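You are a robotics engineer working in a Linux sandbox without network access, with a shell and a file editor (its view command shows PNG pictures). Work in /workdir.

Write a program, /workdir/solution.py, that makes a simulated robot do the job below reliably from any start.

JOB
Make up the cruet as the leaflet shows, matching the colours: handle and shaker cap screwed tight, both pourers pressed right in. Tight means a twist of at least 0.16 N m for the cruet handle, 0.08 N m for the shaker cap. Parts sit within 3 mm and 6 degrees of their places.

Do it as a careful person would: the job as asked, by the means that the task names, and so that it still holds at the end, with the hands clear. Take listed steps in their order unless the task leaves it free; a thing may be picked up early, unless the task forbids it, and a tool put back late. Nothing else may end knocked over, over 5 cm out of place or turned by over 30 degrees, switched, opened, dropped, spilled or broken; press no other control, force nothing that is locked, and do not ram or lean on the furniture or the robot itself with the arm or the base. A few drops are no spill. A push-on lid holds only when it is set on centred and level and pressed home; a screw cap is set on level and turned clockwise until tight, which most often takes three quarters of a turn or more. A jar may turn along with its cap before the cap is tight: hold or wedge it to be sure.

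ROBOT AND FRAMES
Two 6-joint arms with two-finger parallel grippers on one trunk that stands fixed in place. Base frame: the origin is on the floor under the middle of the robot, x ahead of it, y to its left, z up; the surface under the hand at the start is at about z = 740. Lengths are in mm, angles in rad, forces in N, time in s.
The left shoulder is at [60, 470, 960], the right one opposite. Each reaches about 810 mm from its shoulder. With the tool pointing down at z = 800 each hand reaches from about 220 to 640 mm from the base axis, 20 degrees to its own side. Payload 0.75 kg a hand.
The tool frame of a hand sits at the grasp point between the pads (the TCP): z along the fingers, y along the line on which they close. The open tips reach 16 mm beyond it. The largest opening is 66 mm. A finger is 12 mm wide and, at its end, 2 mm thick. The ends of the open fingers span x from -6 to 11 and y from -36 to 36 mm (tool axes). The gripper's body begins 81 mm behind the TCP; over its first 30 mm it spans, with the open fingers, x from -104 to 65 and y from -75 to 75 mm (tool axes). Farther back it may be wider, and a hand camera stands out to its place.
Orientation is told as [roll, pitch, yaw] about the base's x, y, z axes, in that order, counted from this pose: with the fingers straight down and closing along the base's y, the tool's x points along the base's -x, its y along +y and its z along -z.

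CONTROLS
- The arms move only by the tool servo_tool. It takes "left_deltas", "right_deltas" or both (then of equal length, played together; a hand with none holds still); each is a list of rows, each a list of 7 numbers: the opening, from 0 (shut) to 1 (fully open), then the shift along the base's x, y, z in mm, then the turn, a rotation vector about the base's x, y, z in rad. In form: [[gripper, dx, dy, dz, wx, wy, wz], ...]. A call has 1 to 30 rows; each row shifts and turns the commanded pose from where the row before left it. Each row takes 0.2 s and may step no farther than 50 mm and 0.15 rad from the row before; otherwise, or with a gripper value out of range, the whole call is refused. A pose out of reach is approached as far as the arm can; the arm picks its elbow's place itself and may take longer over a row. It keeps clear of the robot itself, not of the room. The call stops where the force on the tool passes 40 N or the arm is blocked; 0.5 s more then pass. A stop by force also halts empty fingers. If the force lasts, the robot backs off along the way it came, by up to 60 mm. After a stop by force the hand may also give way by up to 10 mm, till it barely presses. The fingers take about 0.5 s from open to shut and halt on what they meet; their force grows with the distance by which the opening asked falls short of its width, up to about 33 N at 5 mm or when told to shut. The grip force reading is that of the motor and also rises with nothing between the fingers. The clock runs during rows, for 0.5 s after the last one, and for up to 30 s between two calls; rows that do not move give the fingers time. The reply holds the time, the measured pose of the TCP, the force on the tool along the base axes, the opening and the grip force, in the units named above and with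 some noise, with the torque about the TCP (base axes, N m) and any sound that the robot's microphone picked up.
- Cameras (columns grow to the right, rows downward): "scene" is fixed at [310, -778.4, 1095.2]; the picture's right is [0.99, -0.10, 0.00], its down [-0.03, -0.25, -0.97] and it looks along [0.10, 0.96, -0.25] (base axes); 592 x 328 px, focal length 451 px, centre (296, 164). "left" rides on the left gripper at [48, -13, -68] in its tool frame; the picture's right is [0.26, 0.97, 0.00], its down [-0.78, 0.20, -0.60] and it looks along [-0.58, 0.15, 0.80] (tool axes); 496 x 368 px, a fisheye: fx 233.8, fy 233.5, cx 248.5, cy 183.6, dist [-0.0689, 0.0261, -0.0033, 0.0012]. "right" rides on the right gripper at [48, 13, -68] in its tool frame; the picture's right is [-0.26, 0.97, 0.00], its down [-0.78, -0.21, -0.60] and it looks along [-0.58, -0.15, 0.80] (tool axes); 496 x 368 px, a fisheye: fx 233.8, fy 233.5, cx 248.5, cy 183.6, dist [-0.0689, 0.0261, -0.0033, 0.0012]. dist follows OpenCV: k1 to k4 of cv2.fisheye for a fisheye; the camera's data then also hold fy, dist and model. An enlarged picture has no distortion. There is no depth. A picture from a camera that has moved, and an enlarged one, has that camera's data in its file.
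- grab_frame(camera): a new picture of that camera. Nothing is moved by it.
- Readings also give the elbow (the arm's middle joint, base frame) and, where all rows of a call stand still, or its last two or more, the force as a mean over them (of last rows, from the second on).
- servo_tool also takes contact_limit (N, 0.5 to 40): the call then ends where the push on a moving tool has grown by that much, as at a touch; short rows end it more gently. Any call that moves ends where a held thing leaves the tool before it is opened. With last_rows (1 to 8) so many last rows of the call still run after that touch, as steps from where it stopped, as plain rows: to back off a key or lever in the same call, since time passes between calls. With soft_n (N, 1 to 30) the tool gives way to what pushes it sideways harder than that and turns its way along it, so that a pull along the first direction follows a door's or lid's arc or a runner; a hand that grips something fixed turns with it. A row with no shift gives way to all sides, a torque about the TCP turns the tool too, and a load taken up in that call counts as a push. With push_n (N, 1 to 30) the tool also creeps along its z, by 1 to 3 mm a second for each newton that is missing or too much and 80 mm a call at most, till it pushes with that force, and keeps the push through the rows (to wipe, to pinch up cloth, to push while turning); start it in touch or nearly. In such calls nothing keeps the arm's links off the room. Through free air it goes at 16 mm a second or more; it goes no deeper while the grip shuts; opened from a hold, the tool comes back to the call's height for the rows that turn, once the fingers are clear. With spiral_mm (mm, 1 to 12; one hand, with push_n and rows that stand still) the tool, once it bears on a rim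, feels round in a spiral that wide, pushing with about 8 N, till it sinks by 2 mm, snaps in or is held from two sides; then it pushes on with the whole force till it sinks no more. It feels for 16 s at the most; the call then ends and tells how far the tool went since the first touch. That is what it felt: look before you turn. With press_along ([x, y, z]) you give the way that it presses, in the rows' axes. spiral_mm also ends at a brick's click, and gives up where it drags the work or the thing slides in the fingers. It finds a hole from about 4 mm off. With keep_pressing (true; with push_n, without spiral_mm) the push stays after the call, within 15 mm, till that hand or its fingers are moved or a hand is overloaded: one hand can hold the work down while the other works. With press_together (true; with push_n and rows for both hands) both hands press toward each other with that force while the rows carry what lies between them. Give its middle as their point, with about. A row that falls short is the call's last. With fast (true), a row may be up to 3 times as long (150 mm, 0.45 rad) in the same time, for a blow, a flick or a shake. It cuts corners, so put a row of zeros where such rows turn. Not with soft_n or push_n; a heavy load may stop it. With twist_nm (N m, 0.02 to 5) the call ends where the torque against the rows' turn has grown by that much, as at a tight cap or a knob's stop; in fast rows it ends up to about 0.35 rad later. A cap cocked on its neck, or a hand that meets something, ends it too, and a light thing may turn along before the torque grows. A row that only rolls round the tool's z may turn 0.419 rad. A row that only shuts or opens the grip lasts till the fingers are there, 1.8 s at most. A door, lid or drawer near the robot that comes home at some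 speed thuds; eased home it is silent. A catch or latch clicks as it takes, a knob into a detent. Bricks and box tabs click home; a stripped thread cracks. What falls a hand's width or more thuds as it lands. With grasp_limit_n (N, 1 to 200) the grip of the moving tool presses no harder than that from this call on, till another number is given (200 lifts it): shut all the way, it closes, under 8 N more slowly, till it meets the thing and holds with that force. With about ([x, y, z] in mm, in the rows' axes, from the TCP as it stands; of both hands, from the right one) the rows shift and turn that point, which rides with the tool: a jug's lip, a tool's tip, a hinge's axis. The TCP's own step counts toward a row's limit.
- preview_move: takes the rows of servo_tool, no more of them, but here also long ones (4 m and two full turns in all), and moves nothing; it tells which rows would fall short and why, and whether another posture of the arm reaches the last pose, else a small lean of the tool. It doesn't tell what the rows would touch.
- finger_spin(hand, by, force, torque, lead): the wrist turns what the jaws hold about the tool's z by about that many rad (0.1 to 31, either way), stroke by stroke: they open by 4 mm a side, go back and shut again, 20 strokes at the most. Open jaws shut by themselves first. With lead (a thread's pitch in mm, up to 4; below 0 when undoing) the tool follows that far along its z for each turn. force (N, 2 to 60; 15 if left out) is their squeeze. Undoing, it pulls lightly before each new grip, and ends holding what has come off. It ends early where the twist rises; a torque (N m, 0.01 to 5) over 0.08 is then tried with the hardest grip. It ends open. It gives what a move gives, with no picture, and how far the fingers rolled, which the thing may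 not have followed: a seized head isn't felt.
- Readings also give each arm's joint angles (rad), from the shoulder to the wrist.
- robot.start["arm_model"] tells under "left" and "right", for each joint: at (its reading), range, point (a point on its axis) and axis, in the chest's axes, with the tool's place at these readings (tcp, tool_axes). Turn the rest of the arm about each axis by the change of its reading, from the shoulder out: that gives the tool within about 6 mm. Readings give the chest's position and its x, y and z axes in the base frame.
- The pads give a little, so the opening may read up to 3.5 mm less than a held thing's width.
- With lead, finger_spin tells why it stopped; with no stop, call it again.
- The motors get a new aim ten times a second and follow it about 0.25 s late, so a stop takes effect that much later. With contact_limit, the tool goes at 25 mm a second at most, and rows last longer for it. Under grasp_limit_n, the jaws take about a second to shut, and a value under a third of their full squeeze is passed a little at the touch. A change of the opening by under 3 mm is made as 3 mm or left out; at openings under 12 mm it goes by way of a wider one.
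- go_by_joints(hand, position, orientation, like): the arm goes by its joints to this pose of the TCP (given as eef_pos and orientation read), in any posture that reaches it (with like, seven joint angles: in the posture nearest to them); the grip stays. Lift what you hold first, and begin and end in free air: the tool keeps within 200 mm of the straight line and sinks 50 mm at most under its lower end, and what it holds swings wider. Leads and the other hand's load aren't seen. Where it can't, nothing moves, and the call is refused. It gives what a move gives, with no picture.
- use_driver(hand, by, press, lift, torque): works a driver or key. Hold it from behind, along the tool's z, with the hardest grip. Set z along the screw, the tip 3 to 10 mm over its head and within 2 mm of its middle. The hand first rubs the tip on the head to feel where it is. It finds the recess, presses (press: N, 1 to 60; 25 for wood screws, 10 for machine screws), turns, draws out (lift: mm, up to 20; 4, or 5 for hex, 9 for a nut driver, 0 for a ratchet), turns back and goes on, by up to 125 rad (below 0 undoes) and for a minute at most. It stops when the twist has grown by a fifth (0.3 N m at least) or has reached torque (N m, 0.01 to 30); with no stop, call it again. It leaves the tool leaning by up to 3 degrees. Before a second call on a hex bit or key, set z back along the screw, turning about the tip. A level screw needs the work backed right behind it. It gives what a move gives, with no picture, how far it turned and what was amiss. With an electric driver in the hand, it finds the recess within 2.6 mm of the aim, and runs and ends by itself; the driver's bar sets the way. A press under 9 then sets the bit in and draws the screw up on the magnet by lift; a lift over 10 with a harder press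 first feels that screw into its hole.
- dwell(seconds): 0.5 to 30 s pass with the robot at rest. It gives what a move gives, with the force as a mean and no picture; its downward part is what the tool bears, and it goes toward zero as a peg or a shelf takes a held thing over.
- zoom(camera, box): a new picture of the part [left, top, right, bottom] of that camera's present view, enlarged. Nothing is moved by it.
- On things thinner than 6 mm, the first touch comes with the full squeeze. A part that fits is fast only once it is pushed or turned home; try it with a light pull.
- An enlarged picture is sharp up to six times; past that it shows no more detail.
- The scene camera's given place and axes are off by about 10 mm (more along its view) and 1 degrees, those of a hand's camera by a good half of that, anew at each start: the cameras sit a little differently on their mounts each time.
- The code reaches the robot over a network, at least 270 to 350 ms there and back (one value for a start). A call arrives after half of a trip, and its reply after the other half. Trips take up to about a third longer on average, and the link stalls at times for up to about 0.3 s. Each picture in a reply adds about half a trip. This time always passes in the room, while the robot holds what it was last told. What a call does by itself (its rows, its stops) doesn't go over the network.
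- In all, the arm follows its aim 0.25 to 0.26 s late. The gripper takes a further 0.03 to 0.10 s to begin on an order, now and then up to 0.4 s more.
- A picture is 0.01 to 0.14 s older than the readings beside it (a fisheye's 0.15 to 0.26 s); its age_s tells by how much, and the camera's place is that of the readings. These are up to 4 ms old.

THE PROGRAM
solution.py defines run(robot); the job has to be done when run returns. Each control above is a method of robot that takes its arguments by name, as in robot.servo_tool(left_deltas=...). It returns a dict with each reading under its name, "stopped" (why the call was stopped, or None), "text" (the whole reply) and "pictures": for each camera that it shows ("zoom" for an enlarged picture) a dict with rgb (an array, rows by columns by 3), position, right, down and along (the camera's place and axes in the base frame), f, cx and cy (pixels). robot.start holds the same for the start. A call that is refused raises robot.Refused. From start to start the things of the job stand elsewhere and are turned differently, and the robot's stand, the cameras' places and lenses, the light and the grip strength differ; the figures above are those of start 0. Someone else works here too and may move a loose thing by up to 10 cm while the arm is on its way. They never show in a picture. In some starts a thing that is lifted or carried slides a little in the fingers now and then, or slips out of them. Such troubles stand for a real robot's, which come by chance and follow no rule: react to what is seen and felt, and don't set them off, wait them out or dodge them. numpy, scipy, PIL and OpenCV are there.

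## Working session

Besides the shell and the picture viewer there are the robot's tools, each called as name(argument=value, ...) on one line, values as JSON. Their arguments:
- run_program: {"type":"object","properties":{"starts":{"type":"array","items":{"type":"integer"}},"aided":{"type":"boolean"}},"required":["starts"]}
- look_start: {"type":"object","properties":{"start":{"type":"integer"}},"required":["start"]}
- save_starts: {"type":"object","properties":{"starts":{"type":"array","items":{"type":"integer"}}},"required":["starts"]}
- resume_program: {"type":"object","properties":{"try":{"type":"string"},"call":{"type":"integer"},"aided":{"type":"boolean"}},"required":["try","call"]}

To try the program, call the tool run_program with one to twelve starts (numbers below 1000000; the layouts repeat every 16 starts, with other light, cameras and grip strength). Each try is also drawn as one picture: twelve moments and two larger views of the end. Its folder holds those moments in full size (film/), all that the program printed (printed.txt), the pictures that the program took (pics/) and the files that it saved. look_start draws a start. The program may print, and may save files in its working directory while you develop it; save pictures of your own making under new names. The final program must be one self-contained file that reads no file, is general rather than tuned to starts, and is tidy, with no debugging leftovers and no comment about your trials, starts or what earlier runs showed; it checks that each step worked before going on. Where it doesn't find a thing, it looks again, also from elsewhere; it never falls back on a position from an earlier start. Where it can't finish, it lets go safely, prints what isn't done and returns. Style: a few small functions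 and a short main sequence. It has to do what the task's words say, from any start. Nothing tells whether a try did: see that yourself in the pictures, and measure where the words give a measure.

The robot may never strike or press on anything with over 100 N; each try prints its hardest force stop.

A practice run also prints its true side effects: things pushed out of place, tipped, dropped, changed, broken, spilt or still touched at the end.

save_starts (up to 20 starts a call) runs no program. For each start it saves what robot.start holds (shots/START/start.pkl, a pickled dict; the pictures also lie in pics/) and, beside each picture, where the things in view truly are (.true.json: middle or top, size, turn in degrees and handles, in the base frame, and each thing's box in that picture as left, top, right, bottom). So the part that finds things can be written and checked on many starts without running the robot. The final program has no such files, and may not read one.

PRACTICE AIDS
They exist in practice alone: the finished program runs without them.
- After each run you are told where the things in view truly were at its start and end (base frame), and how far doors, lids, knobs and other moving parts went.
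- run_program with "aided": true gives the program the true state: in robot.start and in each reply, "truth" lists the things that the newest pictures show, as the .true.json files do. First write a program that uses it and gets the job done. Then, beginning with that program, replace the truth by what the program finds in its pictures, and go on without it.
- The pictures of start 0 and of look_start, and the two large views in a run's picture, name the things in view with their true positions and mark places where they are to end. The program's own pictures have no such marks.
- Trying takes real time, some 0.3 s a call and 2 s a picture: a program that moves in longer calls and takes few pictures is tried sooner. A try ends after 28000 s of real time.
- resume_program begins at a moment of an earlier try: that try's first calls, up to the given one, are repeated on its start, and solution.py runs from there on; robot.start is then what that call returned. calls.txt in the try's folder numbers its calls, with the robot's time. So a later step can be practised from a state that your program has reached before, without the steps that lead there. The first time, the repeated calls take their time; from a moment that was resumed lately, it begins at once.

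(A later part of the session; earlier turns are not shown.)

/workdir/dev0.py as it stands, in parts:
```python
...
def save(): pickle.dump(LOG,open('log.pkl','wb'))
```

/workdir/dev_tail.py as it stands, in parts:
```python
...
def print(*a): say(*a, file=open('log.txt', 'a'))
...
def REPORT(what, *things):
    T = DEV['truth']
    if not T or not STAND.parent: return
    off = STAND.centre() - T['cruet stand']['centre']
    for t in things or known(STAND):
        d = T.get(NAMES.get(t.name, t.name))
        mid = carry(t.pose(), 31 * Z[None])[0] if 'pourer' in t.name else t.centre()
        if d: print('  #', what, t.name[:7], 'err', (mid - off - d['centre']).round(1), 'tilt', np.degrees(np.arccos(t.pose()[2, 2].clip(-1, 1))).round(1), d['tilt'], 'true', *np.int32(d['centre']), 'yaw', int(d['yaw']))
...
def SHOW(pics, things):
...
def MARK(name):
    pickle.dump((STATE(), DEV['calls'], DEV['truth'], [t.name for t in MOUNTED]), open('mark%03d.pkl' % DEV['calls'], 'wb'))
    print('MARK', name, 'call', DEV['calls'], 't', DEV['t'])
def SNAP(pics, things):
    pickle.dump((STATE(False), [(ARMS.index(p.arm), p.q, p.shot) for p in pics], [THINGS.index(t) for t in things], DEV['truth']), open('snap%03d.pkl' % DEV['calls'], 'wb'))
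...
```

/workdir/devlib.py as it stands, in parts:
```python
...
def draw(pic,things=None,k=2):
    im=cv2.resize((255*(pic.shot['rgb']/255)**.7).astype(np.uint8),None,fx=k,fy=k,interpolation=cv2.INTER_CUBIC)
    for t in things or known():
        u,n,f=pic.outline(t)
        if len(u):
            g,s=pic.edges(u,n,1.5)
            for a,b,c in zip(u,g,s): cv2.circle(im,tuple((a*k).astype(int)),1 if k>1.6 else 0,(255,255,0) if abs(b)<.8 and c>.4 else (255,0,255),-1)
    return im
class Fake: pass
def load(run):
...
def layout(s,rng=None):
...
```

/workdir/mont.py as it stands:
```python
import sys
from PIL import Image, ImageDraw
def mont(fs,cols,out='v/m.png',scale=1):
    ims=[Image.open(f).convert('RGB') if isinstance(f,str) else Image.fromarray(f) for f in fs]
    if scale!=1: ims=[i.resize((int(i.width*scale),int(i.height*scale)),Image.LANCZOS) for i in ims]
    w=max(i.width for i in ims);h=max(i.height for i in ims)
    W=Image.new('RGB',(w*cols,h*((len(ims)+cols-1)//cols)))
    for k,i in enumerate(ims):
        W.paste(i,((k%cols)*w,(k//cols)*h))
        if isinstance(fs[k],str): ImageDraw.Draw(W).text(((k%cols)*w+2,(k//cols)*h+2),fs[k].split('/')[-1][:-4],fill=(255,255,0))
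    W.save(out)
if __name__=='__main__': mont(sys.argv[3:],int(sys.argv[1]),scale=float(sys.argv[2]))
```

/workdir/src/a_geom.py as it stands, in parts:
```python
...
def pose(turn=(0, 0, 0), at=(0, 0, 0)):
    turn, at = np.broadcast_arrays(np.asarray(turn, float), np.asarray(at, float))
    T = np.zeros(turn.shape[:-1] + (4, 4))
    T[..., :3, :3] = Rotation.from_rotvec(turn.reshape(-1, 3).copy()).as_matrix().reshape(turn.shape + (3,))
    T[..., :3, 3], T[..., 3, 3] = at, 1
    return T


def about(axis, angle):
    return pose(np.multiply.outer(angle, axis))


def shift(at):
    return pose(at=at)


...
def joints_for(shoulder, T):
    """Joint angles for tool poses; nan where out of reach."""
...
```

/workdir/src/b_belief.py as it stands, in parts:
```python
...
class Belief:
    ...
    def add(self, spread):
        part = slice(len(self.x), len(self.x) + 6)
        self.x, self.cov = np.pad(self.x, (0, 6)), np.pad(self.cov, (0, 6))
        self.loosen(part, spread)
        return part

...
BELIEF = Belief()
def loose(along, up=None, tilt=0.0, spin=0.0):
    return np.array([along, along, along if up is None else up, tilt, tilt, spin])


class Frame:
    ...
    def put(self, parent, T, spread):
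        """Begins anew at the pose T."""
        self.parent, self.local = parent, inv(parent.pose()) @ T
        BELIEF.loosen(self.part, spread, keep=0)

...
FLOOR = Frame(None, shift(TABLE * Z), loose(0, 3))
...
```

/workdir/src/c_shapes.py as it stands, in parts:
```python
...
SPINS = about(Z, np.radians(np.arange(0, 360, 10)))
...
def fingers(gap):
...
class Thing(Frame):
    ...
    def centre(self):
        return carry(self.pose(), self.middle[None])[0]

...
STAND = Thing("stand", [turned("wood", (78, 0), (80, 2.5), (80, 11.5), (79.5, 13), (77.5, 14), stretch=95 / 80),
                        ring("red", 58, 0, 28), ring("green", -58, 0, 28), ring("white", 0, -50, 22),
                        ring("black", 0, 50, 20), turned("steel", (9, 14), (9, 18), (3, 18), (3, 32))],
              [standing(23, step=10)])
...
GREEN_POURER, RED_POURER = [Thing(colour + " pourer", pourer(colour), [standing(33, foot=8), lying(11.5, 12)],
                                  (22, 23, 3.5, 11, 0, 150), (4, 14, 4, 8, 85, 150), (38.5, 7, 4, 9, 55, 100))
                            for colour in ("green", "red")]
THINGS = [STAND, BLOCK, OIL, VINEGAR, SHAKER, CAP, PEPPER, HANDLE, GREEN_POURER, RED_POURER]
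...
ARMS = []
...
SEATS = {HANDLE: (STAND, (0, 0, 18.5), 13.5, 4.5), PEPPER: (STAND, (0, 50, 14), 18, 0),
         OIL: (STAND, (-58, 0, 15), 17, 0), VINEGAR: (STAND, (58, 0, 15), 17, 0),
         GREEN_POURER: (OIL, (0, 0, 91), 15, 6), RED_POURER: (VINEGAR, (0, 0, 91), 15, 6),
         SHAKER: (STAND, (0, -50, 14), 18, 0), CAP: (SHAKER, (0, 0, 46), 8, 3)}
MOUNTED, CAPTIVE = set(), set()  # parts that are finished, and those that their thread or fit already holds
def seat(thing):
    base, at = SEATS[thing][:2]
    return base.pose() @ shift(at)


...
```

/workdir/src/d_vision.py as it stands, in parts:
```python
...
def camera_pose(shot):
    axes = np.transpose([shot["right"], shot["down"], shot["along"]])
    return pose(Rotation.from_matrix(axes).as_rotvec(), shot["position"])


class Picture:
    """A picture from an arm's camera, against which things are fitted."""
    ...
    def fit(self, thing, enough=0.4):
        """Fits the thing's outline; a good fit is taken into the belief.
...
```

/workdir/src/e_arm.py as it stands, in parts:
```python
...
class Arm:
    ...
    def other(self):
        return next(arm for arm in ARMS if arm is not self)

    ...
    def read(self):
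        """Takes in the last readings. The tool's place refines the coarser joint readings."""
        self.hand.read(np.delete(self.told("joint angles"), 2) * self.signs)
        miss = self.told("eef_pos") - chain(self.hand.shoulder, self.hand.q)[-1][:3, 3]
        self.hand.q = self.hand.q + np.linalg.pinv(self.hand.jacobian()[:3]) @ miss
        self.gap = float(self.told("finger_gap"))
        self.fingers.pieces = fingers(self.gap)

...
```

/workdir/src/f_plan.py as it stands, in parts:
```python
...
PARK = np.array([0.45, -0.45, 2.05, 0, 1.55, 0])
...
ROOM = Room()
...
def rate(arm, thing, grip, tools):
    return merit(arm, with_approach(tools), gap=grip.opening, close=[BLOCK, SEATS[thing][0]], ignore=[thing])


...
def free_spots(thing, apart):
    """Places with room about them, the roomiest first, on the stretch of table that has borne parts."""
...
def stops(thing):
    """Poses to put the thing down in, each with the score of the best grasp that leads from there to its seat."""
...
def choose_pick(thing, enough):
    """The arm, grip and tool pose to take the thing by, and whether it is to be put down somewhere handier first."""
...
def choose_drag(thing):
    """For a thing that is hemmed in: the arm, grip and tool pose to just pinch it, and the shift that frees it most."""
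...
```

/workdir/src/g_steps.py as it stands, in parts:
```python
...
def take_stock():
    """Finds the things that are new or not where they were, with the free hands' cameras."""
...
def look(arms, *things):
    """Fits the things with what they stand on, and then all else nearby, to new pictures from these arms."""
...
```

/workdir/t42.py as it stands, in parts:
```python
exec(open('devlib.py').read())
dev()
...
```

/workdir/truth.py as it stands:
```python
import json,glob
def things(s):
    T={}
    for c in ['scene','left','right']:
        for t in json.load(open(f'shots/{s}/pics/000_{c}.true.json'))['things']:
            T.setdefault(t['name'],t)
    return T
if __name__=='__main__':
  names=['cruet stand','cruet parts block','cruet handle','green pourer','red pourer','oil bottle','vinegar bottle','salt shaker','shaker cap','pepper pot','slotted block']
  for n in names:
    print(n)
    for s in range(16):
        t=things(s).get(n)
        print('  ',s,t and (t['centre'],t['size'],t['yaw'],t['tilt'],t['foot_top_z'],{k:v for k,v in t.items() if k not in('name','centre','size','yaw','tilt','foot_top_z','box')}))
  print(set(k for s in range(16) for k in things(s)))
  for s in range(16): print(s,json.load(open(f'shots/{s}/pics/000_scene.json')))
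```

View /workdir/v/m.png

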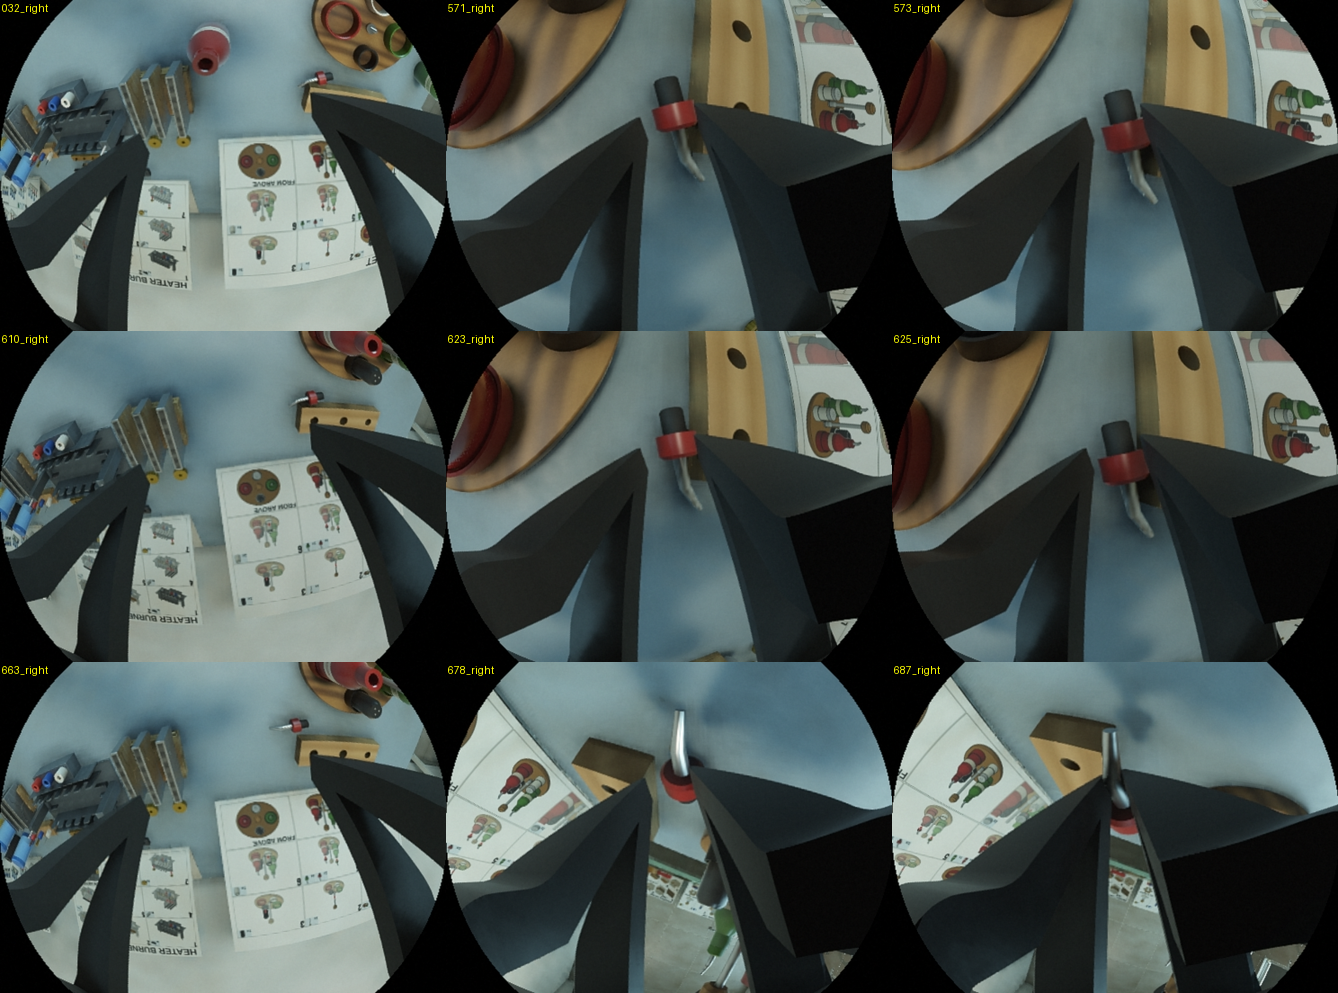

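```bash
cd /workdir; cp -r src src_old9; cat > t43.py <<'E'
exec(open('devlib.py').read())
DEBUG=lambda *a:None
T=layout(6)
print({k:(v['centre'],v['yaw']) for k,v in T.items() if 'pour' in k or 'stand' in k or 'block' in k})
P=STAND.pose();P[:2,3]=436,79;STAND.put(FLOOR,P,loose(1))
for t in list(SEATS)[:5]: t.put(SEATS[t][0],seat(t),loose(0));MOUNTED.add(t)
t=RED_POURER;P0=t.pose()
def tilt(G): return round(np.degrees(np.arccos(np.clip(-G[2,2],-1,1)))*np.sign(-G[2,0]))
for d in ([0,0,0],[-8,-8,0],[-12,-15,0],[-15,-25,0],[-20,-20,0]):
    t.put(FLOOR,shift(d)@P0,loose(1))
    plan=choose_pick(t,0.1)
    if not plan:
        try: p=choose_drag(t);print(d,'drag',p[1].name,p[2].width,tilt(p[3]),p[4].round())
        except Trouble as e: print(d,e)
        continue
    arm,g,G,stop=plan;print(d,arm.name,g.width,tilt(G),stop,rate(arm,t,g,(t.pose()@G)[None]).round(2))
    if stop:
        places=stops(t)
        for sw in (0,.05,-.05,.1,-.1,.2,-.2,.4,-.4):
            hold=shift(g.waist)@about(G[:3,1],sw)@shift(-g.waist)@G
            print('   swing',sw,max(rate(arm,t,g,S@SPINS@hold).max() for s,S in places).round(2))
E
time python3 t43.py
```

```text
{'cruet stand': ([448.0, 75.0, 756.0], -90.0), 'green pourer': ([615.0, 206.0, 751.0], -133.0), 'red pourer': ([559.0, 0.0, 751.0], 21.0), 'cruet parts block': ([593.0, 75.0, 751.0], -90.0), 'slotted block': ([583.0, -242.0, 751.0], -90.0)}
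[0, 0, 0] drag right 14 60 [-26. -31.   0.]
[-8, -8, 0] right 7 -65 True [0.75]
   swing 0 1.0
   swing 0.05 1.0
   swing -0.05 1.0
   swing 0.1 1.0
   swing -0.1 1.0
   swing 0.2 1.0
   swing -0.2 1.0
   swing 0.4 1.0
   swing -0.4 1.0
[-12, -15, 0] right 23 -70 False [0.28]
[-15, -25, 0] right 23 80 False [0.46]
[-20, -20, 0] right 23 80 False [0.46]
real	0m58.841s
user	0m55.078s
sys	0m2.926s
```

save_starts(starts=[134])

```text
shots/134: start.pkl, pics/000_scene.true.json, pics/000_right.true.json, pics/000_left.true.json
```

```bash
cd /workdir; cat src/d_vision.py
```

```text
# ---------------------------------------------------------------- pictures

# log(red / green), log(blue / green) and log(brightness) against the table's: mean, then spread
COLOURS = {"wood": [(0.3, -0.32, -0.35), (0.1, 0.12, 0.4)],
           "pine": [(0.27, -0.35, 0), (0.08, 0.1, 0.25)],
           "green": [(-0.2, -0.5, -0.5), (0.17, 0.2, 0.5)],
           "red": [(0.65, -0.08, -0.6), (0.22, 0.15, 0.5)],
           "black": [(0.05, -0.03, -0.9), (0.17, 0.15, 0.3)],
           "white": [(0.05, -0.05, 0.1), (0.1, 0.1, 0.4)],
           "steel": [(0.05, -0.05, 0), (0.1, 0.1, 0.6)]}
CELL = 2.0
PLAN = np.stack(np.meshgrid(np.arange(160, 720, CELL), np.arange(-400, 440, CELL), 0), -1)[:, :, 0]


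def grain(image):
    """Each pixel's edge as a vector: its length tells how clear, its angle is twice the normal's."""
    dv, du = np.gradient(image, axis=(0, 1))
    uu, uv, vv = [cv2.GaussianBlur((a * b).sum(2), (0, 0), 0.8) for a, b in ((du, du), (du, dv), (dv, dv))]
    return np.dstack([uu - vv, 2 * uv]) / (uu + vv + 0.02 ** 2)[..., None]


def doubled(normals):
    return np.stack([normals[:, 0] ** 2 - normals[:, 1] ** 2, 2 * normals[:, 0] * normals[:, 1]], -1)


def sample(image, pixels):
    p = np.float32(pixels - 0.5).reshape(-1, pixels.shape[-2], 2)
    found = cv2.remap(image, p[..., 0], p[..., 1], cv2.INTER_LINEAR, borderMode=cv2.BORDER_REPLICATE)
    return found.reshape(pixels.shape[:-1] + image.shape[2:])


def camera_pose(shot):
    axes = np.transpose([shot["right"], shot["down"], shot["along"]])
    return pose(Rotation.from_matrix(axes).as_rotvec(), shot["position"])


class Picture:
    """A picture from an arm's camera, against which things are fitted."""

    def __init__(self, arm, shot):
        self.arm, self.shot, self.q, self.fingers = arm, shot, arm.hand.q, arm.fingers.pieces
        self.T, self.screens = arm.camera.pose(), [arm.fingers, arm.other().balls()]
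        rgb = shot["rgb"].astype(np.float32)
        height, width = rgb.shape[:2]
        lit = cv2.circle(np.zeros((height, width), np.uint8), (width // 2, height // 2), width // 2 - 8, 1, -1)
        self.free = np.pad(lit[3:-3, 3:-3], 3) * (1 - self.cover(arm.hand.pose(), self.fingers))

        root = np.sqrt(rgb / 255 + 0.02)
        grey = root.mean(2, keepdims=True)
        self.tint = cv2.GaussianBlur(grey + 2.5 * (root - grey), (0, 0), 0.7)
        self.grain = grain(self.tint)

        log = np.log(cv2.GaussianBlur(rgb, (0, 0), 0.8) + 10)
        tone = np.dstack([log[..., 0] - log[..., 1], log[..., 2] - log[..., 1], log.mean(2)])
        floor = self.project(PLAN[20:-20:8, 20:-20:8] + TABLE * Z)
        floor = sample(tone, floor)[sample(self.free, floor) > 0.5]
        self.tone = tone - np.median(floor if len(floor) > 20 else tone[self.free > 0], 0)
        self.colours = {}

    def recall(self):
        """Sets the arm's readings back to those of this picture."""
        self.arm.hand.read(self.q)
        self.arm.fingers.pieces, self.T = self.fingers, self.arm.camera.pose()

    def project(self, points):
        p = (points - self.T[:3, 3]) @ self.T[:3, :3]
        r = np.hypot(p[..., 0], p[..., 1]) + 1e-9
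        angle, c = np.minimum(np.arctan2(r, p[..., 2]), 1.6), self.shot
        scale = angle * np.polyval([*c["dist"][::-1], 1], angle ** 2) / r
        return p[..., :2] * scale[..., None] * [c["f"], c["fy"]] + [c["cx"], c["cy"]]

    def cover(self, T, pieces):
        """The pixels that pieces at the pose T take up."""
        mask = np.zeros(self.shot["rgb"].shape[:2], np.uint8)
        for piece in pieces:
            corners = piece.corners[::1 + len(piece.corners) // 60]
            pixels = self.project(carry(T, np.vstack([piece.corners, *(corners[:, None] + corners) / 2])))
            cv2.fillConvexPoly(mask, cv2.convexHull(np.int32(pixels)), 1)
        return np.float32(cv2.dilate(mask, np.ones((5, 5))))

    def colour(self, name):
        if name not in self.colours:
            mean, spread = np.float32(COLOURS[name])
            self.colours[name] = np.exp(-0.5 * (((self.tone - mean) / spread) ** 2).sum(2))
        return self.colours[name]

    def flow(self, points):
        """The points' pixels, and how these move with a twist of the thing."""
        pixels = self.project(points)
        slope = np.stack([self.project(points + 0.01 * axis) - pixels for axis in (X, Y, Z)], -1) / 0.01
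        return pixels, np.concatenate([slope, np.cross(points[:, None], slope)], -1)

    def in_sight(self, thing, points, screens):
        if thing is self.arm.fingers:
            return np.ones(len(points), bool)
        pixels = self.project(points)
        seen = norm(pixels - [self.shot["cx"], self.shot["cy"]], axis=1) < self.free.shape[1] / 2 - 10
        seen &= (pixels[:, 1] > 4) & (pixels[:, 1] < len(self.free) - 4)
        for screen in self.screens + screens:
            if seen.any():
                seen[seen] = ~screen.hides(self.T[:3, 3], points[seen])
        return seen

    def outline(self, thing):
        """The thing's visible edge points, but for those seen end-on: their pixels, normals and flow."""
        T = thing.pose()
        eye = (inv(T) @ self.T[:, 3])[:3]
        points, along = map(np.vstack, zip(*[piece.outline(eye) for piece in thing.pieces]))
        points, along = carry(T, points), along @ T[:3, :3].T
        rays = points - self.T[:3, 3]
        seen = self.in_sight(thing, points, known()) & (norm(np.cross(rays, along), axis=1) > 0.3 * norm(rays, axis=1))
        pixels, flow = self.flow(points[seen])
        normals = np.einsum("kij,kj->ki", flow[..., :3], along[seen])[:, ::-1] * [1, -1]
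        return pixels, normals / (norm(normals, axis=1)[:, None] + 1e-9), flow

    def edges(self, pixels, normals, reach):
        """How far along each normal the nearest strong edge lies, and how strong it is."""
        steps = np.arange(-reach - 1, reach + 1.01, 0.5)
        lines = pixels[:, None] + normals[:, None] * steps[:, None]
        tint = sum(sample(self.tint, lines + k * normals[:, None, ::-1] * [1, -1]) for k in (-1.5, 0, 1.5)) / 3
        slope = norm(tint[:, 2:] - tint[:, :-2], axis=2)
        before, here, after, steps = slope[:, :-2], slope[:, 1:-1], slope[:, 2:], steps[2:-2]
        merit = np.sqrt(here) * (here >= after) * (here > before) * np.exp(-(steps / reach) ** 2)
        best = np.arange(len(merit)), merit.argmax(1)
        fine = 0.25 * (before - after)[best] / np.minimum((before - 2 * here + after)[best], -1e-6)
        return steps[best[1]] + np.clip(fine, -0.5, 0.5), np.clip(here[best] / 0.05, 0, 1) * (merit[best] > 0)

    def spots(self, thing):
        """Visible points on the thing's faces, by colour: pixels and flow."""
        T, found = thing.pose(), []
        for piece in thing.pieces:
            points = carry(T, piece.spots)
            points = points[((self.T[:3, 3] - points) * (piece.spot_normals @ T[:3, :3].T)).sum(1) >= 0]
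            points = points[self.in_sight(thing, points, known(thing))]
            if len(points):
                found.append((self.colour(piece.colour), *self.flow(points)))
        return found

    def align(self, thing, pixels, normals, flow):
        """Brings the thing within a pixel or two of its best match among the poses that the belief allows."""
        H = thing.sway() - self.arm.camera.sway()
        sizes, ways = np.linalg.eigh(H @ BELIEF.cov @ H.T)
        sizes = np.sqrt(np.abs(sizes) + 1e-12)
        spots = self.spots(thing)
        few = slice(None, None, 1 + len(pixels) // 150)
        best, spread = np.zeros(6), 1.3 * np.eye(6)
        for _ in range(5):
            wander = np.sqrt((np.einsum("ki,kij->kj", normals, flow @ (ways * sizes) @ spread) ** 2).sum(1).mean())
            if wander < 0.8:
                break
            tries = best + np.vstack([np.zeros(6), RANDOM.normal(size=(1500, 6))]) @ spread.T
            moves = tries @ (ways * sizes).T
            found = sample(cv2.GaussianBlur(self.grain, (0, 0), 0.5 + wander / 8),
                           pixels[few] + np.tensordot(moves, flow[few], (1, 2)))
            score = (found * doubled(normals[few])).sum(2).mean(1)
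            for image, at, spot_flow in spots:
                score += 0.5 * sample(image, at + np.tensordot(moves, spot_flow, (1, 2))).mean(1) / len(spots)
            tries = tries[np.argsort(0.004 * (tries ** 2).sum(1) - score)[:25]]
            best, spread = tries[0], np.linalg.cholesky(np.cov(tries.T) + 1e-9 * np.eye(6))
        BELIEF.x = BELIEF.x + BELIEF.cov @ H.T @ ways @ (best / sizes)

    def fit(self, thing, enough=0.4):
        """Fits the thing's outline; a good fit is taken into the belief.

        Returns the share of the outline that lies on edges, or None where too little of it is in view."""
        before, self.T = BELIEF.x.copy(), self.arm.camera.pose()
        pixels, normals, flow = self.outline(thing)
        if len(pixels) < 25:
            return None
        self.align(thing, pixels, normals, flow)
        for reach in (3, 2, 1.5):
            self.T = self.arm.camera.pose()
            pixels, normals, flow = self.outline(thing)
            if len(pixels) < 25:
                BELIEF.x = before
                return None
            A, H = np.einsum("ki,kij->kj", normals, flow), thing.sway() - self.arm.camera.sway()
            gaps, strength = self.edges(pixels, normals, reach)
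            S = H @ BELIEF.cov @ H.T + self.bias(thing, A, flow, strength)
            miss, wanted = gaps, gaps + A @ H @ (BELIEF.x - before)
            for _ in range(6):
                weight = strength / (1 + (miss / (0.4 * reach)) ** 2) ** 2 * 4 / max(1, len(A) / 50)
                information = A.T @ (A * weight[:, None])
                damping = inv(np.eye(6) + information @ S)
                pull = damping @ A.T @ (weight * wanted)
                miss = wanted - A @ S @ pull
            BELIEF.x = before + BELIEF.cov @ H.T @ pull
        along_edge = (sample(self.grain, pixels + normals * gaps[:, None]) * doubled(normals)).sum(1) > 0.2
        quality = np.mean(np.sqrt(strength) * (np.abs(miss) < 0.8) * along_edge)
        if thing.parent in THINGS and off_seat(thing)[1] < -4:
            quality = 0.0
        if quality < enough:
            BELIEF.x = before
        else:
            cov = BELIEF.cov - BELIEF.cov @ H.T @ damping @ information @ H @ BELIEF.cov
            BELIEF.cov = (cov + cov.T) / 2
        self.T = self.arm.camera.pose()
        return quality

    def bias(self, thing, A, flow, strength):
        """The covariance of a fit's error, as a twist: neighbouring edge points share the errors of lens and model."""
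        variance = 0.3 ** 2 + 0.25 ** 2 * (flow[..., :3] ** 2).sum((1, 2)) / 2
        trust = strength / variance * 10 / max(len(A), 50)
        back = inv(twists(shift(thing.centre())))
        return inv(A.T @ (A * trust[:, None]) + back.T @ np.diag(loose(4, 4, 0.1, 0.1) ** -2.0) @ back)


# ---------------------------------------------------------------- finding things

def top_view(pictures, height, colours):
    """The pictures laid onto the level plane at that height and averaged: grain and colours."""
    total, count = 0, 0
    for picture in pictures:
        picture.recall()
        points = PLAN + height * Z
        pixels = picture.project(points)
        weight = sample(picture.free, pixels) * (300 / norm(points - picture.T[:3, 3], axis=2)).clip(0, 1) ** 3
        maps = np.dstack([grain(sample(picture.tint, pixels))] + [sample(picture.colour(c), pixels) for c in colours])
        total, count = total + maps * weight[..., None], count + weight
    return np.float32(total / (count + 0.15)[..., None])


def template(thing, height, colours):
    """The thing's edges and colours near that height, seen from above: points and a weight for each map."""
    T, points, weights = thing.pose(), [], []
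    eye = T[:3, 3] + 5000 * Z
    for piece in thing.pieces:
        rim, along = piece.outline(carry(inv(T), eye[None])[0])
        points += [rim, piece.spots]
        weights += [np.pad(-doubled(along @ T[:2, :3].T), ((0, 0), (0, len(colours)))),
                    np.tile(np.r_[0, 0, [c == piece.colour for c in colours]], (len(piece.spots), 1))]
    points, weights = carry(T, np.vstack(points)), np.vstack(weights)
    use = (np.abs(points[:, 2] - height) < 14) & ~(thing.hides(eye, points) & weights[:, :2].any(1))
    points, weights = points[use], weights[use]
    return points, weights / np.r_[[weights[:, :2].any(1).sum()] * 2, weights[:, 2:].sum(0)].clip(1)


def guesses(thing, pictures, rest, height, step):
    """The free places where a thing that rests like this matches the top view best: (score, pose)."""
    colours = sorted({piece.colour for piece in thing.pieces} - {"steel", "white"})
    rest, height = FLOOR.pose() @ rest, FLOOR.pose()[2, 3] + height
    thing.put(FLOOR, rest, loose(0))
    maps, (points, weights) = top_view(pictures, height, colours), template(thing, height, colours)
    middle = points.mean(0) * [1, 1, 0]
    half = int(norm(points[:, :2] - middle[:2], axis=1).max() / CELL) + 2
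    headings, scores = np.radians(np.arange(0, 360, step)), []
    for heading in headings:
        cells = np.round(carry(about(Z, heading), points - middle) / CELL).astype(int) + half
        kernel = np.zeros((2 * half + 1, 2 * half + 1, maps.shape[2]), np.float32)
        spun = np.c_[weights[:, :2] @ about(Z, 2 * heading)[:2, :2].T, weights[:, 2:]]
        np.add.at(kernel, (cells[:, 1], cells[:, 0]), spun)
        match = [cv2.filter2D(maps[..., k], -1, kernel[..., k], borderType=cv2.BORDER_CONSTANT)
                 for k in range(maps.shape[2])]
        scores.append((match[0] + match[1] + 0.1).clip(0)
                      * np.prod([(m + 0.02).clip(0) ** len(colours) ** -0.5 for m in match[2:]], 0))
    best, which = np.max(scores, 0), np.argmax(scores, 0)
    peaks = np.argwhere((best == cv2.dilate(best, np.ones((11, 11)))) & (best > 0.3 * best.max()))
    found = [(best[i, j], shift(PLAN[i, j]) @ about(Z, headings[which[i, j]]) @ shift(-middle) @ rest)
             for i, j in peaks[np.argsort(-best[tuple(peaks.T)])[:25]]]
    return [(score, T) for score, T in found if possible(thing, T)]


def possible(thing, T):
    """Whether the thing could rest there: inside nothing else, and raised only in the block."""
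    if T[2, 2] > 0.9 and T[2, 3] > FLOOR.pose()[2, 3] + 2:
        return BLOCK.parent and BLOCK.distance(T[None, :3, 3])[0] < 0
    points = carry(T, np.vstack([piece.spots for piece in thing.pieces]))
    return all((other.distance(points) < -2).mean() < 0.1 for other in known(thing))


def agreement(thing, pictures):
    """Fits the thing to the pictures; returns how well it fits."""
    qualities = []
    for picture in sorted(pictures, key=lambda picture: norm(picture.T[:3, 3] - thing.centre())):
        picture.recall()
        qualities.append(picture.fit(thing))
    qualities = [quality for quality in qualities if quality is not None]
    return sum(qualities) / (len(qualities) + 0.15)


def find(thing, pictures):
    """Searches for the thing on its seat and all over the table; tells whether it was found."""
    def attempt(parent, T, spread, doubt=0.0):
        thing.put(parent, T, spread)
        trials.append((agreement(thing, pictures) - doubt, BELIEF.x, BELIEF.cov, parent, thing.local))
        BELIEF.x, BELIEF.cov = x.copy(), cov.copy()

    def best():
        return max(trials, key=lambda trial: trial[0])

    x, cov = BELIEF.x.copy(), BELIEF.cov.copy()
    trials = [(0.36, x, cov, None, thing.local)]
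    if thing in SEATS and SEATS[thing][0].parent:
        attempt(SEATS[thing][0], shift(SEATS[thing][3] / 2 * Z) @ seat(thing), loose(1, 2.5, 0.01), doubt=0.12)
    for rest in thing.rests:
        found = guesses(thing, pictures, *rest)[:4] if best()[0] < 0.55 else []
        for score, T in found:
            if score > 0.4 * found[0][0] and best()[0] < 0.62:
                slack = 0.01 if T[2, 2] > 0.9 else 0.03
                attempt(FLOOR, T, loose(5 if known(thing) else 20, 20 * slack, slack, 3 / thing.size))
    DEBUG('find', thing.name, [round(float(t[0]), 2) for t in trials[1:]])
    _, BELIEF.x, BELIEF.cov, thing.parent, thing.local = best()
    return thing.parent is not None
```

```bash
cd /workdir; cat > t44.py <<'E'
exec(open('devlib.py').read())
import json
from PIL import Image
for n in 'NOTE SNAP SHOW REPORT MARK'.split(): globals()[n]=lambda *a:None
r=Fake();r.start=pickle.load(open('shots/134/start.pkl','rb'))
ARMS[:]=[Arm(r,'left',1),Arm(r,'right',-1)]
def pic(n,gap=66):
    f=glob.glob(f'runs/048_start134/pics/{n:03d}_*.png')[0];a=ARMS['right' in f]
    s=json.load(open(f[:-3]+'json'));s['rgb']=np.array(Image.open(f).convert('RGB'))
    a.other().hand.read(PARK*a.other().signs)
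    a.gap=gap;a.fingers.pieces=fingers(gap);a.hand.read(a.joints_for(camera_pose(s)@inv(a.mount)));return Picture(a,s)
def stock(L,R):
    it=iter([L,R])
    def sv(arm,sc):
        ps=[pic(n) for n in next(it)]
        Picture(arm,dict(ps[-1].shot,rgb=np.mean([p.shot['rgb'] for p in ps],0))).fit(arm.fingers);return ps
    globals().update(survey=sv,park=lambda a:a.hand.read(PARK*a.signs))
    for a in ARMS: a.read=lambda a=a:a.hand.read(PARK*a.signs)
    take_stock()
stock([6,9,12,16,19,21],[27,29,32,36,39,41])
for t in list(SEATS)[:5]: t.put(SEATS[t][0],seat(t),loose(.7,.7,.008));MOUNTED.add(t)
BELIEF.x[STAND.part][:2]+=[-12,4]
stock([644,646,648,651,653,655],[659,661,663,666,668,671])
for t in THINGS: print(t.name,t.centre().round(),t.pose()[:3,2].round(2))
print(ROOM.span,ROOM.rear,free_spots(RED_POURER,70))
Image.fromarray(np.uint8(ROOM.clutter.clip(0,60)*4)).resize((560,840)).save('v/clut.png')
t=RED_POURER
def tilt(G): return round(np.degrees(np.arccos(np.clip(-G[2,2],-1,1)))*np.sign(-G[2,0]))
arm,g,G,stop=choose_pick(t,.1);print(arm.name,g.width,tilt(G),stop,rate(arm,t,g,(t.pose()@G)[None]).round(2))
places=stops(t);print([(round(s,2),S[:2,3].round(),rate(arm,t,g,S@SPINS@G).max().round(2)) for s,S in places])
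arm=ARMS[1];g=t.grips[2];ims=[]
for n in (676,678):
    p=pic(n,16);arm.picture=lambda:p;look([arm],t);ims.append(draw(p,k=1.3))
P=t.pose();p=pic(687,6.5);t.put(arm.hand,shift(40*Z)@P,np.array([0.7, 2, 0.7, 0.02, 0.02, 0.02]));arm.picture=lambda:p
NOTE=lambda *a:print(a[1:]);h0=inv(t.pose())@arm.hand.pose();ims.append(draw(p,k=1.3))
look([arm],t);ims.append(draw(p,k=1.3));h=inv(t.pose())@arm.hand.pose();print(tilt(h0),tilt(h),h0.round(2),h.round(2))
print([(round(s,2),S[:2,3].round(),rate(arm,t,g,S@SPINS@h).max().round(2)) for s,S in stops(t)])
mont(ims,2)
E
time python3 t44.py
```

```text
find stand [0.63]
find parts block [0.85]
find oil bottle [0.01, 0.69]
find vinegar bottle [0.05, 0.69]
find salt shaker [-0.01, 0.71]
find shaker cap [-0.0, 0.81]
find pepper pot [-0.08, 0.7]
find handle [0.05, 0.78]
find green pourer [0.2, 0.58]
find red pourer [0.19, 0.62]
  still stand 0.74
  still parts block 0.91
  still oil bottle 0.74
  still vinegar bottle 0.69
  still salt shaker 0.74
  still shaker cap 0.8
  still pepper pot 0.65
  still handle 0.71
  still green pourer 0.65
  still red pourer 0.35
  still red pourer 0.63
stand [428.  81. 752.] [-0.  0.  1.]
parts block [586.  78. 747.] [-0.02 -0.    1.  ]
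oil bottle [427. 139. 804.] [-0.  0.  1.]
vinegar bottle [429.  22. 804.] [-0.  0.  1.]
salt shaker [388. 250. 763.] [-0.01 -0.    1.  ]
shaker cap [277.  98. 743.] [-0.01 -0.    1.  ]
pepper pot [478.  81. 779.] [-0.    0.01  1.  ]
handle [428.  81. 836.] [-0.01  0.    1.  ]
green pourer [427. 140. 873.] [-0.    0.01  1.  ]
red pourer [545. -27. 746.] [ 0.23 -0.97  0.03]
(np.float64(-182.25678150147124), np.float64(274.9037680635347)) 638.2141965391513 [array([ 388., -160.]), array([340., -88.]), array([ 460., -124.]), array([280., -28.]), array([280., 212.]), array([496., 236.]), array([ 316., -172.]), array([496., -52.]), array([352., 200.]), array([412., -64.]), array([304.,  44.])]
 fetch red pourer 1.72
right 23 -50 False [0.16]
[(np.float64(2.58), array([ 356., -160.]), np.float64(0.61)), (np.float64(2.52), array([ 372., -187.]), np.float64(-0.03)), (np.float64(2.83), array([ 404., -187.]), np.float64(1.0)), (np.float64(2.57), array([ 420., -160.]), np.float64(0.25)), (np.float64(2.7), array([ 404., -133.]), np.float64(0.9)), (np.float64(2.72), array([ 372., -133.]), np.float64(1.0)), (np.float64(2.61), array([308., -88.]), np.float64(0.88)), (np.float64(2.38), array([ 324., -115.]), np.float64(-1.0)), (np.float64(2.6), array([ 356., -115.]), np.float64(1.0)), (np.float64(2.59), array([372., -88.]), np.float64(0.95)), (np.float64(2.47), array([356., -61.]), np.float64(0.35)), (np.float64(2.77), array([324., -61.]), np.float64(1.0)), (np.float64(2.41), array([ 428., -124.]), np.float64(-0.35)), (np.float64(2.31), array([ 444., -151.]), np.float64(-1.0)), (np.float64(2.61), array([ 476., -151.]), np.float64(0.5)), (np.float64(2.78), array([ 492., -124.]), np.float64(1.0)), (np.float64(2.76), array([476., -97.]), np.float64(0.29)), (np.float64(2.55), array([444., -97.]),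 np.float64(0.04)), (np.float64(2.55), array([248., -28.]), np.float64(0.5)), (np.float64(2.51), array([264., -55.]), np.float64(-1.0)), (np.float64(2.39), array([296., -55.]), np.float64(-0.19)), (np.float64(2.27), array([312., -28.]), np.float64(-0.41)), (np.float64(2.41), array([296.,  -1.]), np.float64(-0.05)), (np.float64(2.73), array([264.,  -1.]), np.float64(1.0)), (np.float64(2.43), array([248., 212.]), np.float64(-1.0)), (np.float64(2.62), array([264., 185.]), np.float64(-1.0)), (np.float64(2.29), array([296., 185.]), np.float64(-1.0)), (np.float64(2.07), array([312., 212.]), np.float64(-0.05)), (np.float64(2.42), array([296., 239.]), np.float64(-0.02)), (np.float64(2.52), array([264., 239.]), np.float64(-0.05)), (np.float64(2.39), array([464., 236.]), np.float64(-1.0)), (np.float64(2.62), array([480., 209.]), np.float64(-1.0)), (np.float64(2.62), array([512., 209.]), np.float64(-1.0)), (np.float64(2.41), array([528., 236.]), np.float64(-1.0)), (np.float64(2.35), array([512., 263.]), np.float64(-1.0)), (np.float64(2.36), array([480., 263.]), np.float64(-1.0)), (np.float64(2.73), array([ 284., -172.]), np.float64(1.0)), (np.float64(2.67), array([ 300., -199.]), np.float64(0.68)), (np.float64(2.52), array([ 332., -199.]), np.float64(0.04)), (np.float64(2.24), array([ 348., -172.]), np.float64(-0.05)), (np.float64(2.73), array([ 332., -145.]), np.float64(0.83)), (np.float64(2.7), array([ 300., -145.]), np.float64(1.0)), (np.float64(1.94), array([464., -52.]), np.float64(-1.0)), (np.float64(1.86), array([480., -79.]), np.float64(-1.0)), (np.float64(2.05), array([512., -79.]), np.float64(-0.09)), (np.float64(2.57), array([528., -52.]), np.float64(0.04)), (np.float64(2.67), array([512., -25.]), np.float64(1.0)), (np.float64(2.31), array([480., -25.]), np.float64(-0.0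)), (np.float64(2.27), array([320., 200.]), np.float64(-1.0)), (np.float64(2.24), array([368., 173.]), np.float64(-1.0)), (np.float64(2.62), array([384., 200.]), np.float64(-0.14)), (np.float64(2.11), array([336., 227.]), np.float64(-0.05)), (np.float64(2.41), array([380., -64.]), np.float64(-0.01)), (np.float64(2.23), array([396., -91.]), np.float64(-1.0)), (np.float64(2.47), array([428., -91.]), np.float64(-0.03)), (np.float64(2.83), array([444., -64.]), np.float64(1.0)), (np.float64(2.83), array([428., -37.]), np.float64(0.52)), (np.float64(2.73), array([396., -37.]), np.float64(1.0))]
(1, [None])
(3, [None])
(8, [None])
(3, [None])
(3, [None])
(3, [None])
(3, [np.float32(0.28125)])
(3, [None])
(3, [np.float32(0.2777778)])
(3, [None])
(3, [np.float32(0.303809)])
(3, [np.float32(0.11486547)])
(3, [np.float32(0.3962264)])
-54 -54 [[  0.51   0.48   0.71 -13.04]
 [  0.3   -0.88   0.38  -7.99]
 [  0.81   0.02  -0.59  48.  ]
 [  0.     0.     0.     1.  ]] [[  0.51   0.48   0.71 -13.04]
 [  0.3   -0.88   0.38  -7.99]
 [  0.81   0.02  -0.59  48.  ]
 [  0.     0.     0.     1.  ]]
[(np.float64(2.58), array([ 356., -160.]), np.float64(0.47)), (np.float64(2.52), array([ 372., -187.]), np.float64(-0.08)), (np.float64(2.83), array([ 404., -187.]), np.float64(1.0)), (np.float64(2.57), array([ 420., -160.]), np.float64(0.86)), (np.float64(2.7), array([ 404., -133.]), np.float64(1.0)), (np.float64(2.72), array([ 372., -133.]), np.float64(1.0)), (np.float64(2.61), array([308., -88.]), np.float64(0.85)), (np.float64(2.39), array([ 324., -115.]), np.float64(-1.0)), (np.float64(2.68), array([ 356., -115.]), np.float64(0.99)), (np.float64(2.58), array([372., -88.]), np.float64(-0.1)), (np.float64(2.47), array([356., -61.]), np.float64(1.0)), (np.float64(2.72), array([324., -61.]), np.float64(1.0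)), (np.float64(2.41), array([ 428., -124.]), np.float64(-0.38)), (np.float64(2.32), array([ 444., -151.]), np.float64(-1.0)), (np.float64(2.61), array([ 476., -151.]), np.float64(1.0)), (np.float64(2.78), array([ 492., -124.]), np.float64(1.0)), (np.float64(2.76), array([476., -97.]), np.float64(1.0)), (np.float64(2.58), array([444., -97.]), np.float64(0.83)), (np.float64(2.61), array([248., -40.]), np.float64(1.0)), (np.float64(2.51), array([264., -67.]), np.float64(-1.0)), (np.float64(2.47), array([296., -67.]), np.float64(-0.03)), (np.float64(2.27), array([312., -40.]), np.float64(-0.17)), (np.float64(2.34), array([296., -13.]), np.float64(-0.03)), (np.float64(2.67), array([264., -13.]), np.float64(1.0)), (np.float64(2.43), array([248., 212.]), np.float64(-1.0)), (np.float64(2.61), array([264., 185.]), np.float64(-1.0)), (np.float64(2.28), array([296., 185.]), np.float64(-1.0)), (np.float64(2.11), array([312., 212.]), np.float64(-0.26)), (np.float64(2.44), array([296., 239.]), np.float64(0.33)), (np.float64(2.52), array([264., 239.]), np.float64(0.37)), (np.float64(2.36), array([464., 236.]), np.float64(-1.0)), (np.float64(2.61), array([480., 209.]), np.float64(-1.0)), (np.float64(2.61), array([512., 209.]), np.float64(-1.0)), (np.float64(2.41), array([528., 236.]), np.float64(-1.0)), (np.float64(2.35), array([512., 263.]), np.float64(-1.0)), (np.float64(2.36), array([480., 263.]), np.float64(-1.0)), (np.float64(2.73), array([ 284., -172.]), np.float64(1.0)), (np.float64(2.67), array([ 300., -199.]), np.float64(0.82)), (np.float64(2.52), array([ 332., -199.]), np.float64(0.85)), (np.float64(2.24), array([ 348., -172.]), np.float64(-0.01)), (np.float64(2.73), array([ 332., -145.]), np.float64(1.0)), (np.float64(2.7), array([ 300., -145.]), np.float64(1.0)), (np.float64(1.95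), array([464., -52.]), np.float64(-1.0)), (np.float64(1.86), array([480., -79.]), np.float64(-1.0)), (np.float64(2.05), array([512., -79.]), np.float64(-0.08)), (np.float64(2.57), array([528., -52.]), np.float64(0.3)), (np.float64(2.67), array([512., -25.]), np.float64(1.0)), (np.float64(2.31), array([480., -25.]), np.float64(-0.06)), (np.float64(2.34), array([272.,  32.]), np.float64(-0.16)), (np.float64(2.39), array([288.,   5.]), np.float64(-1.0)), (np.float64(2.38), array([320.,   5.]), np.float64(-0.13)), (np.float64(2.47), array([336.,  32.]), np.float64(-0.04)), (np.float64(2.5), array([320.,  59.]), np.float64(1.0)), (np.float64(2.72), array([288.,  59.]), np.float64(1.0)), (np.float64(2.27), array([320., 200.]), np.float64(-1.0)), (np.float64(2.25), array([368., 173.]), np.float64(-1.0)), (np.float64(2.61), array([384., 200.]), np.float64(-0.02)), (np.float64(2.19), array([336., 227.]), np.float64(-0.09))]
real	0m54.405s
user	1m9.972s
sys	0m1.663s
```

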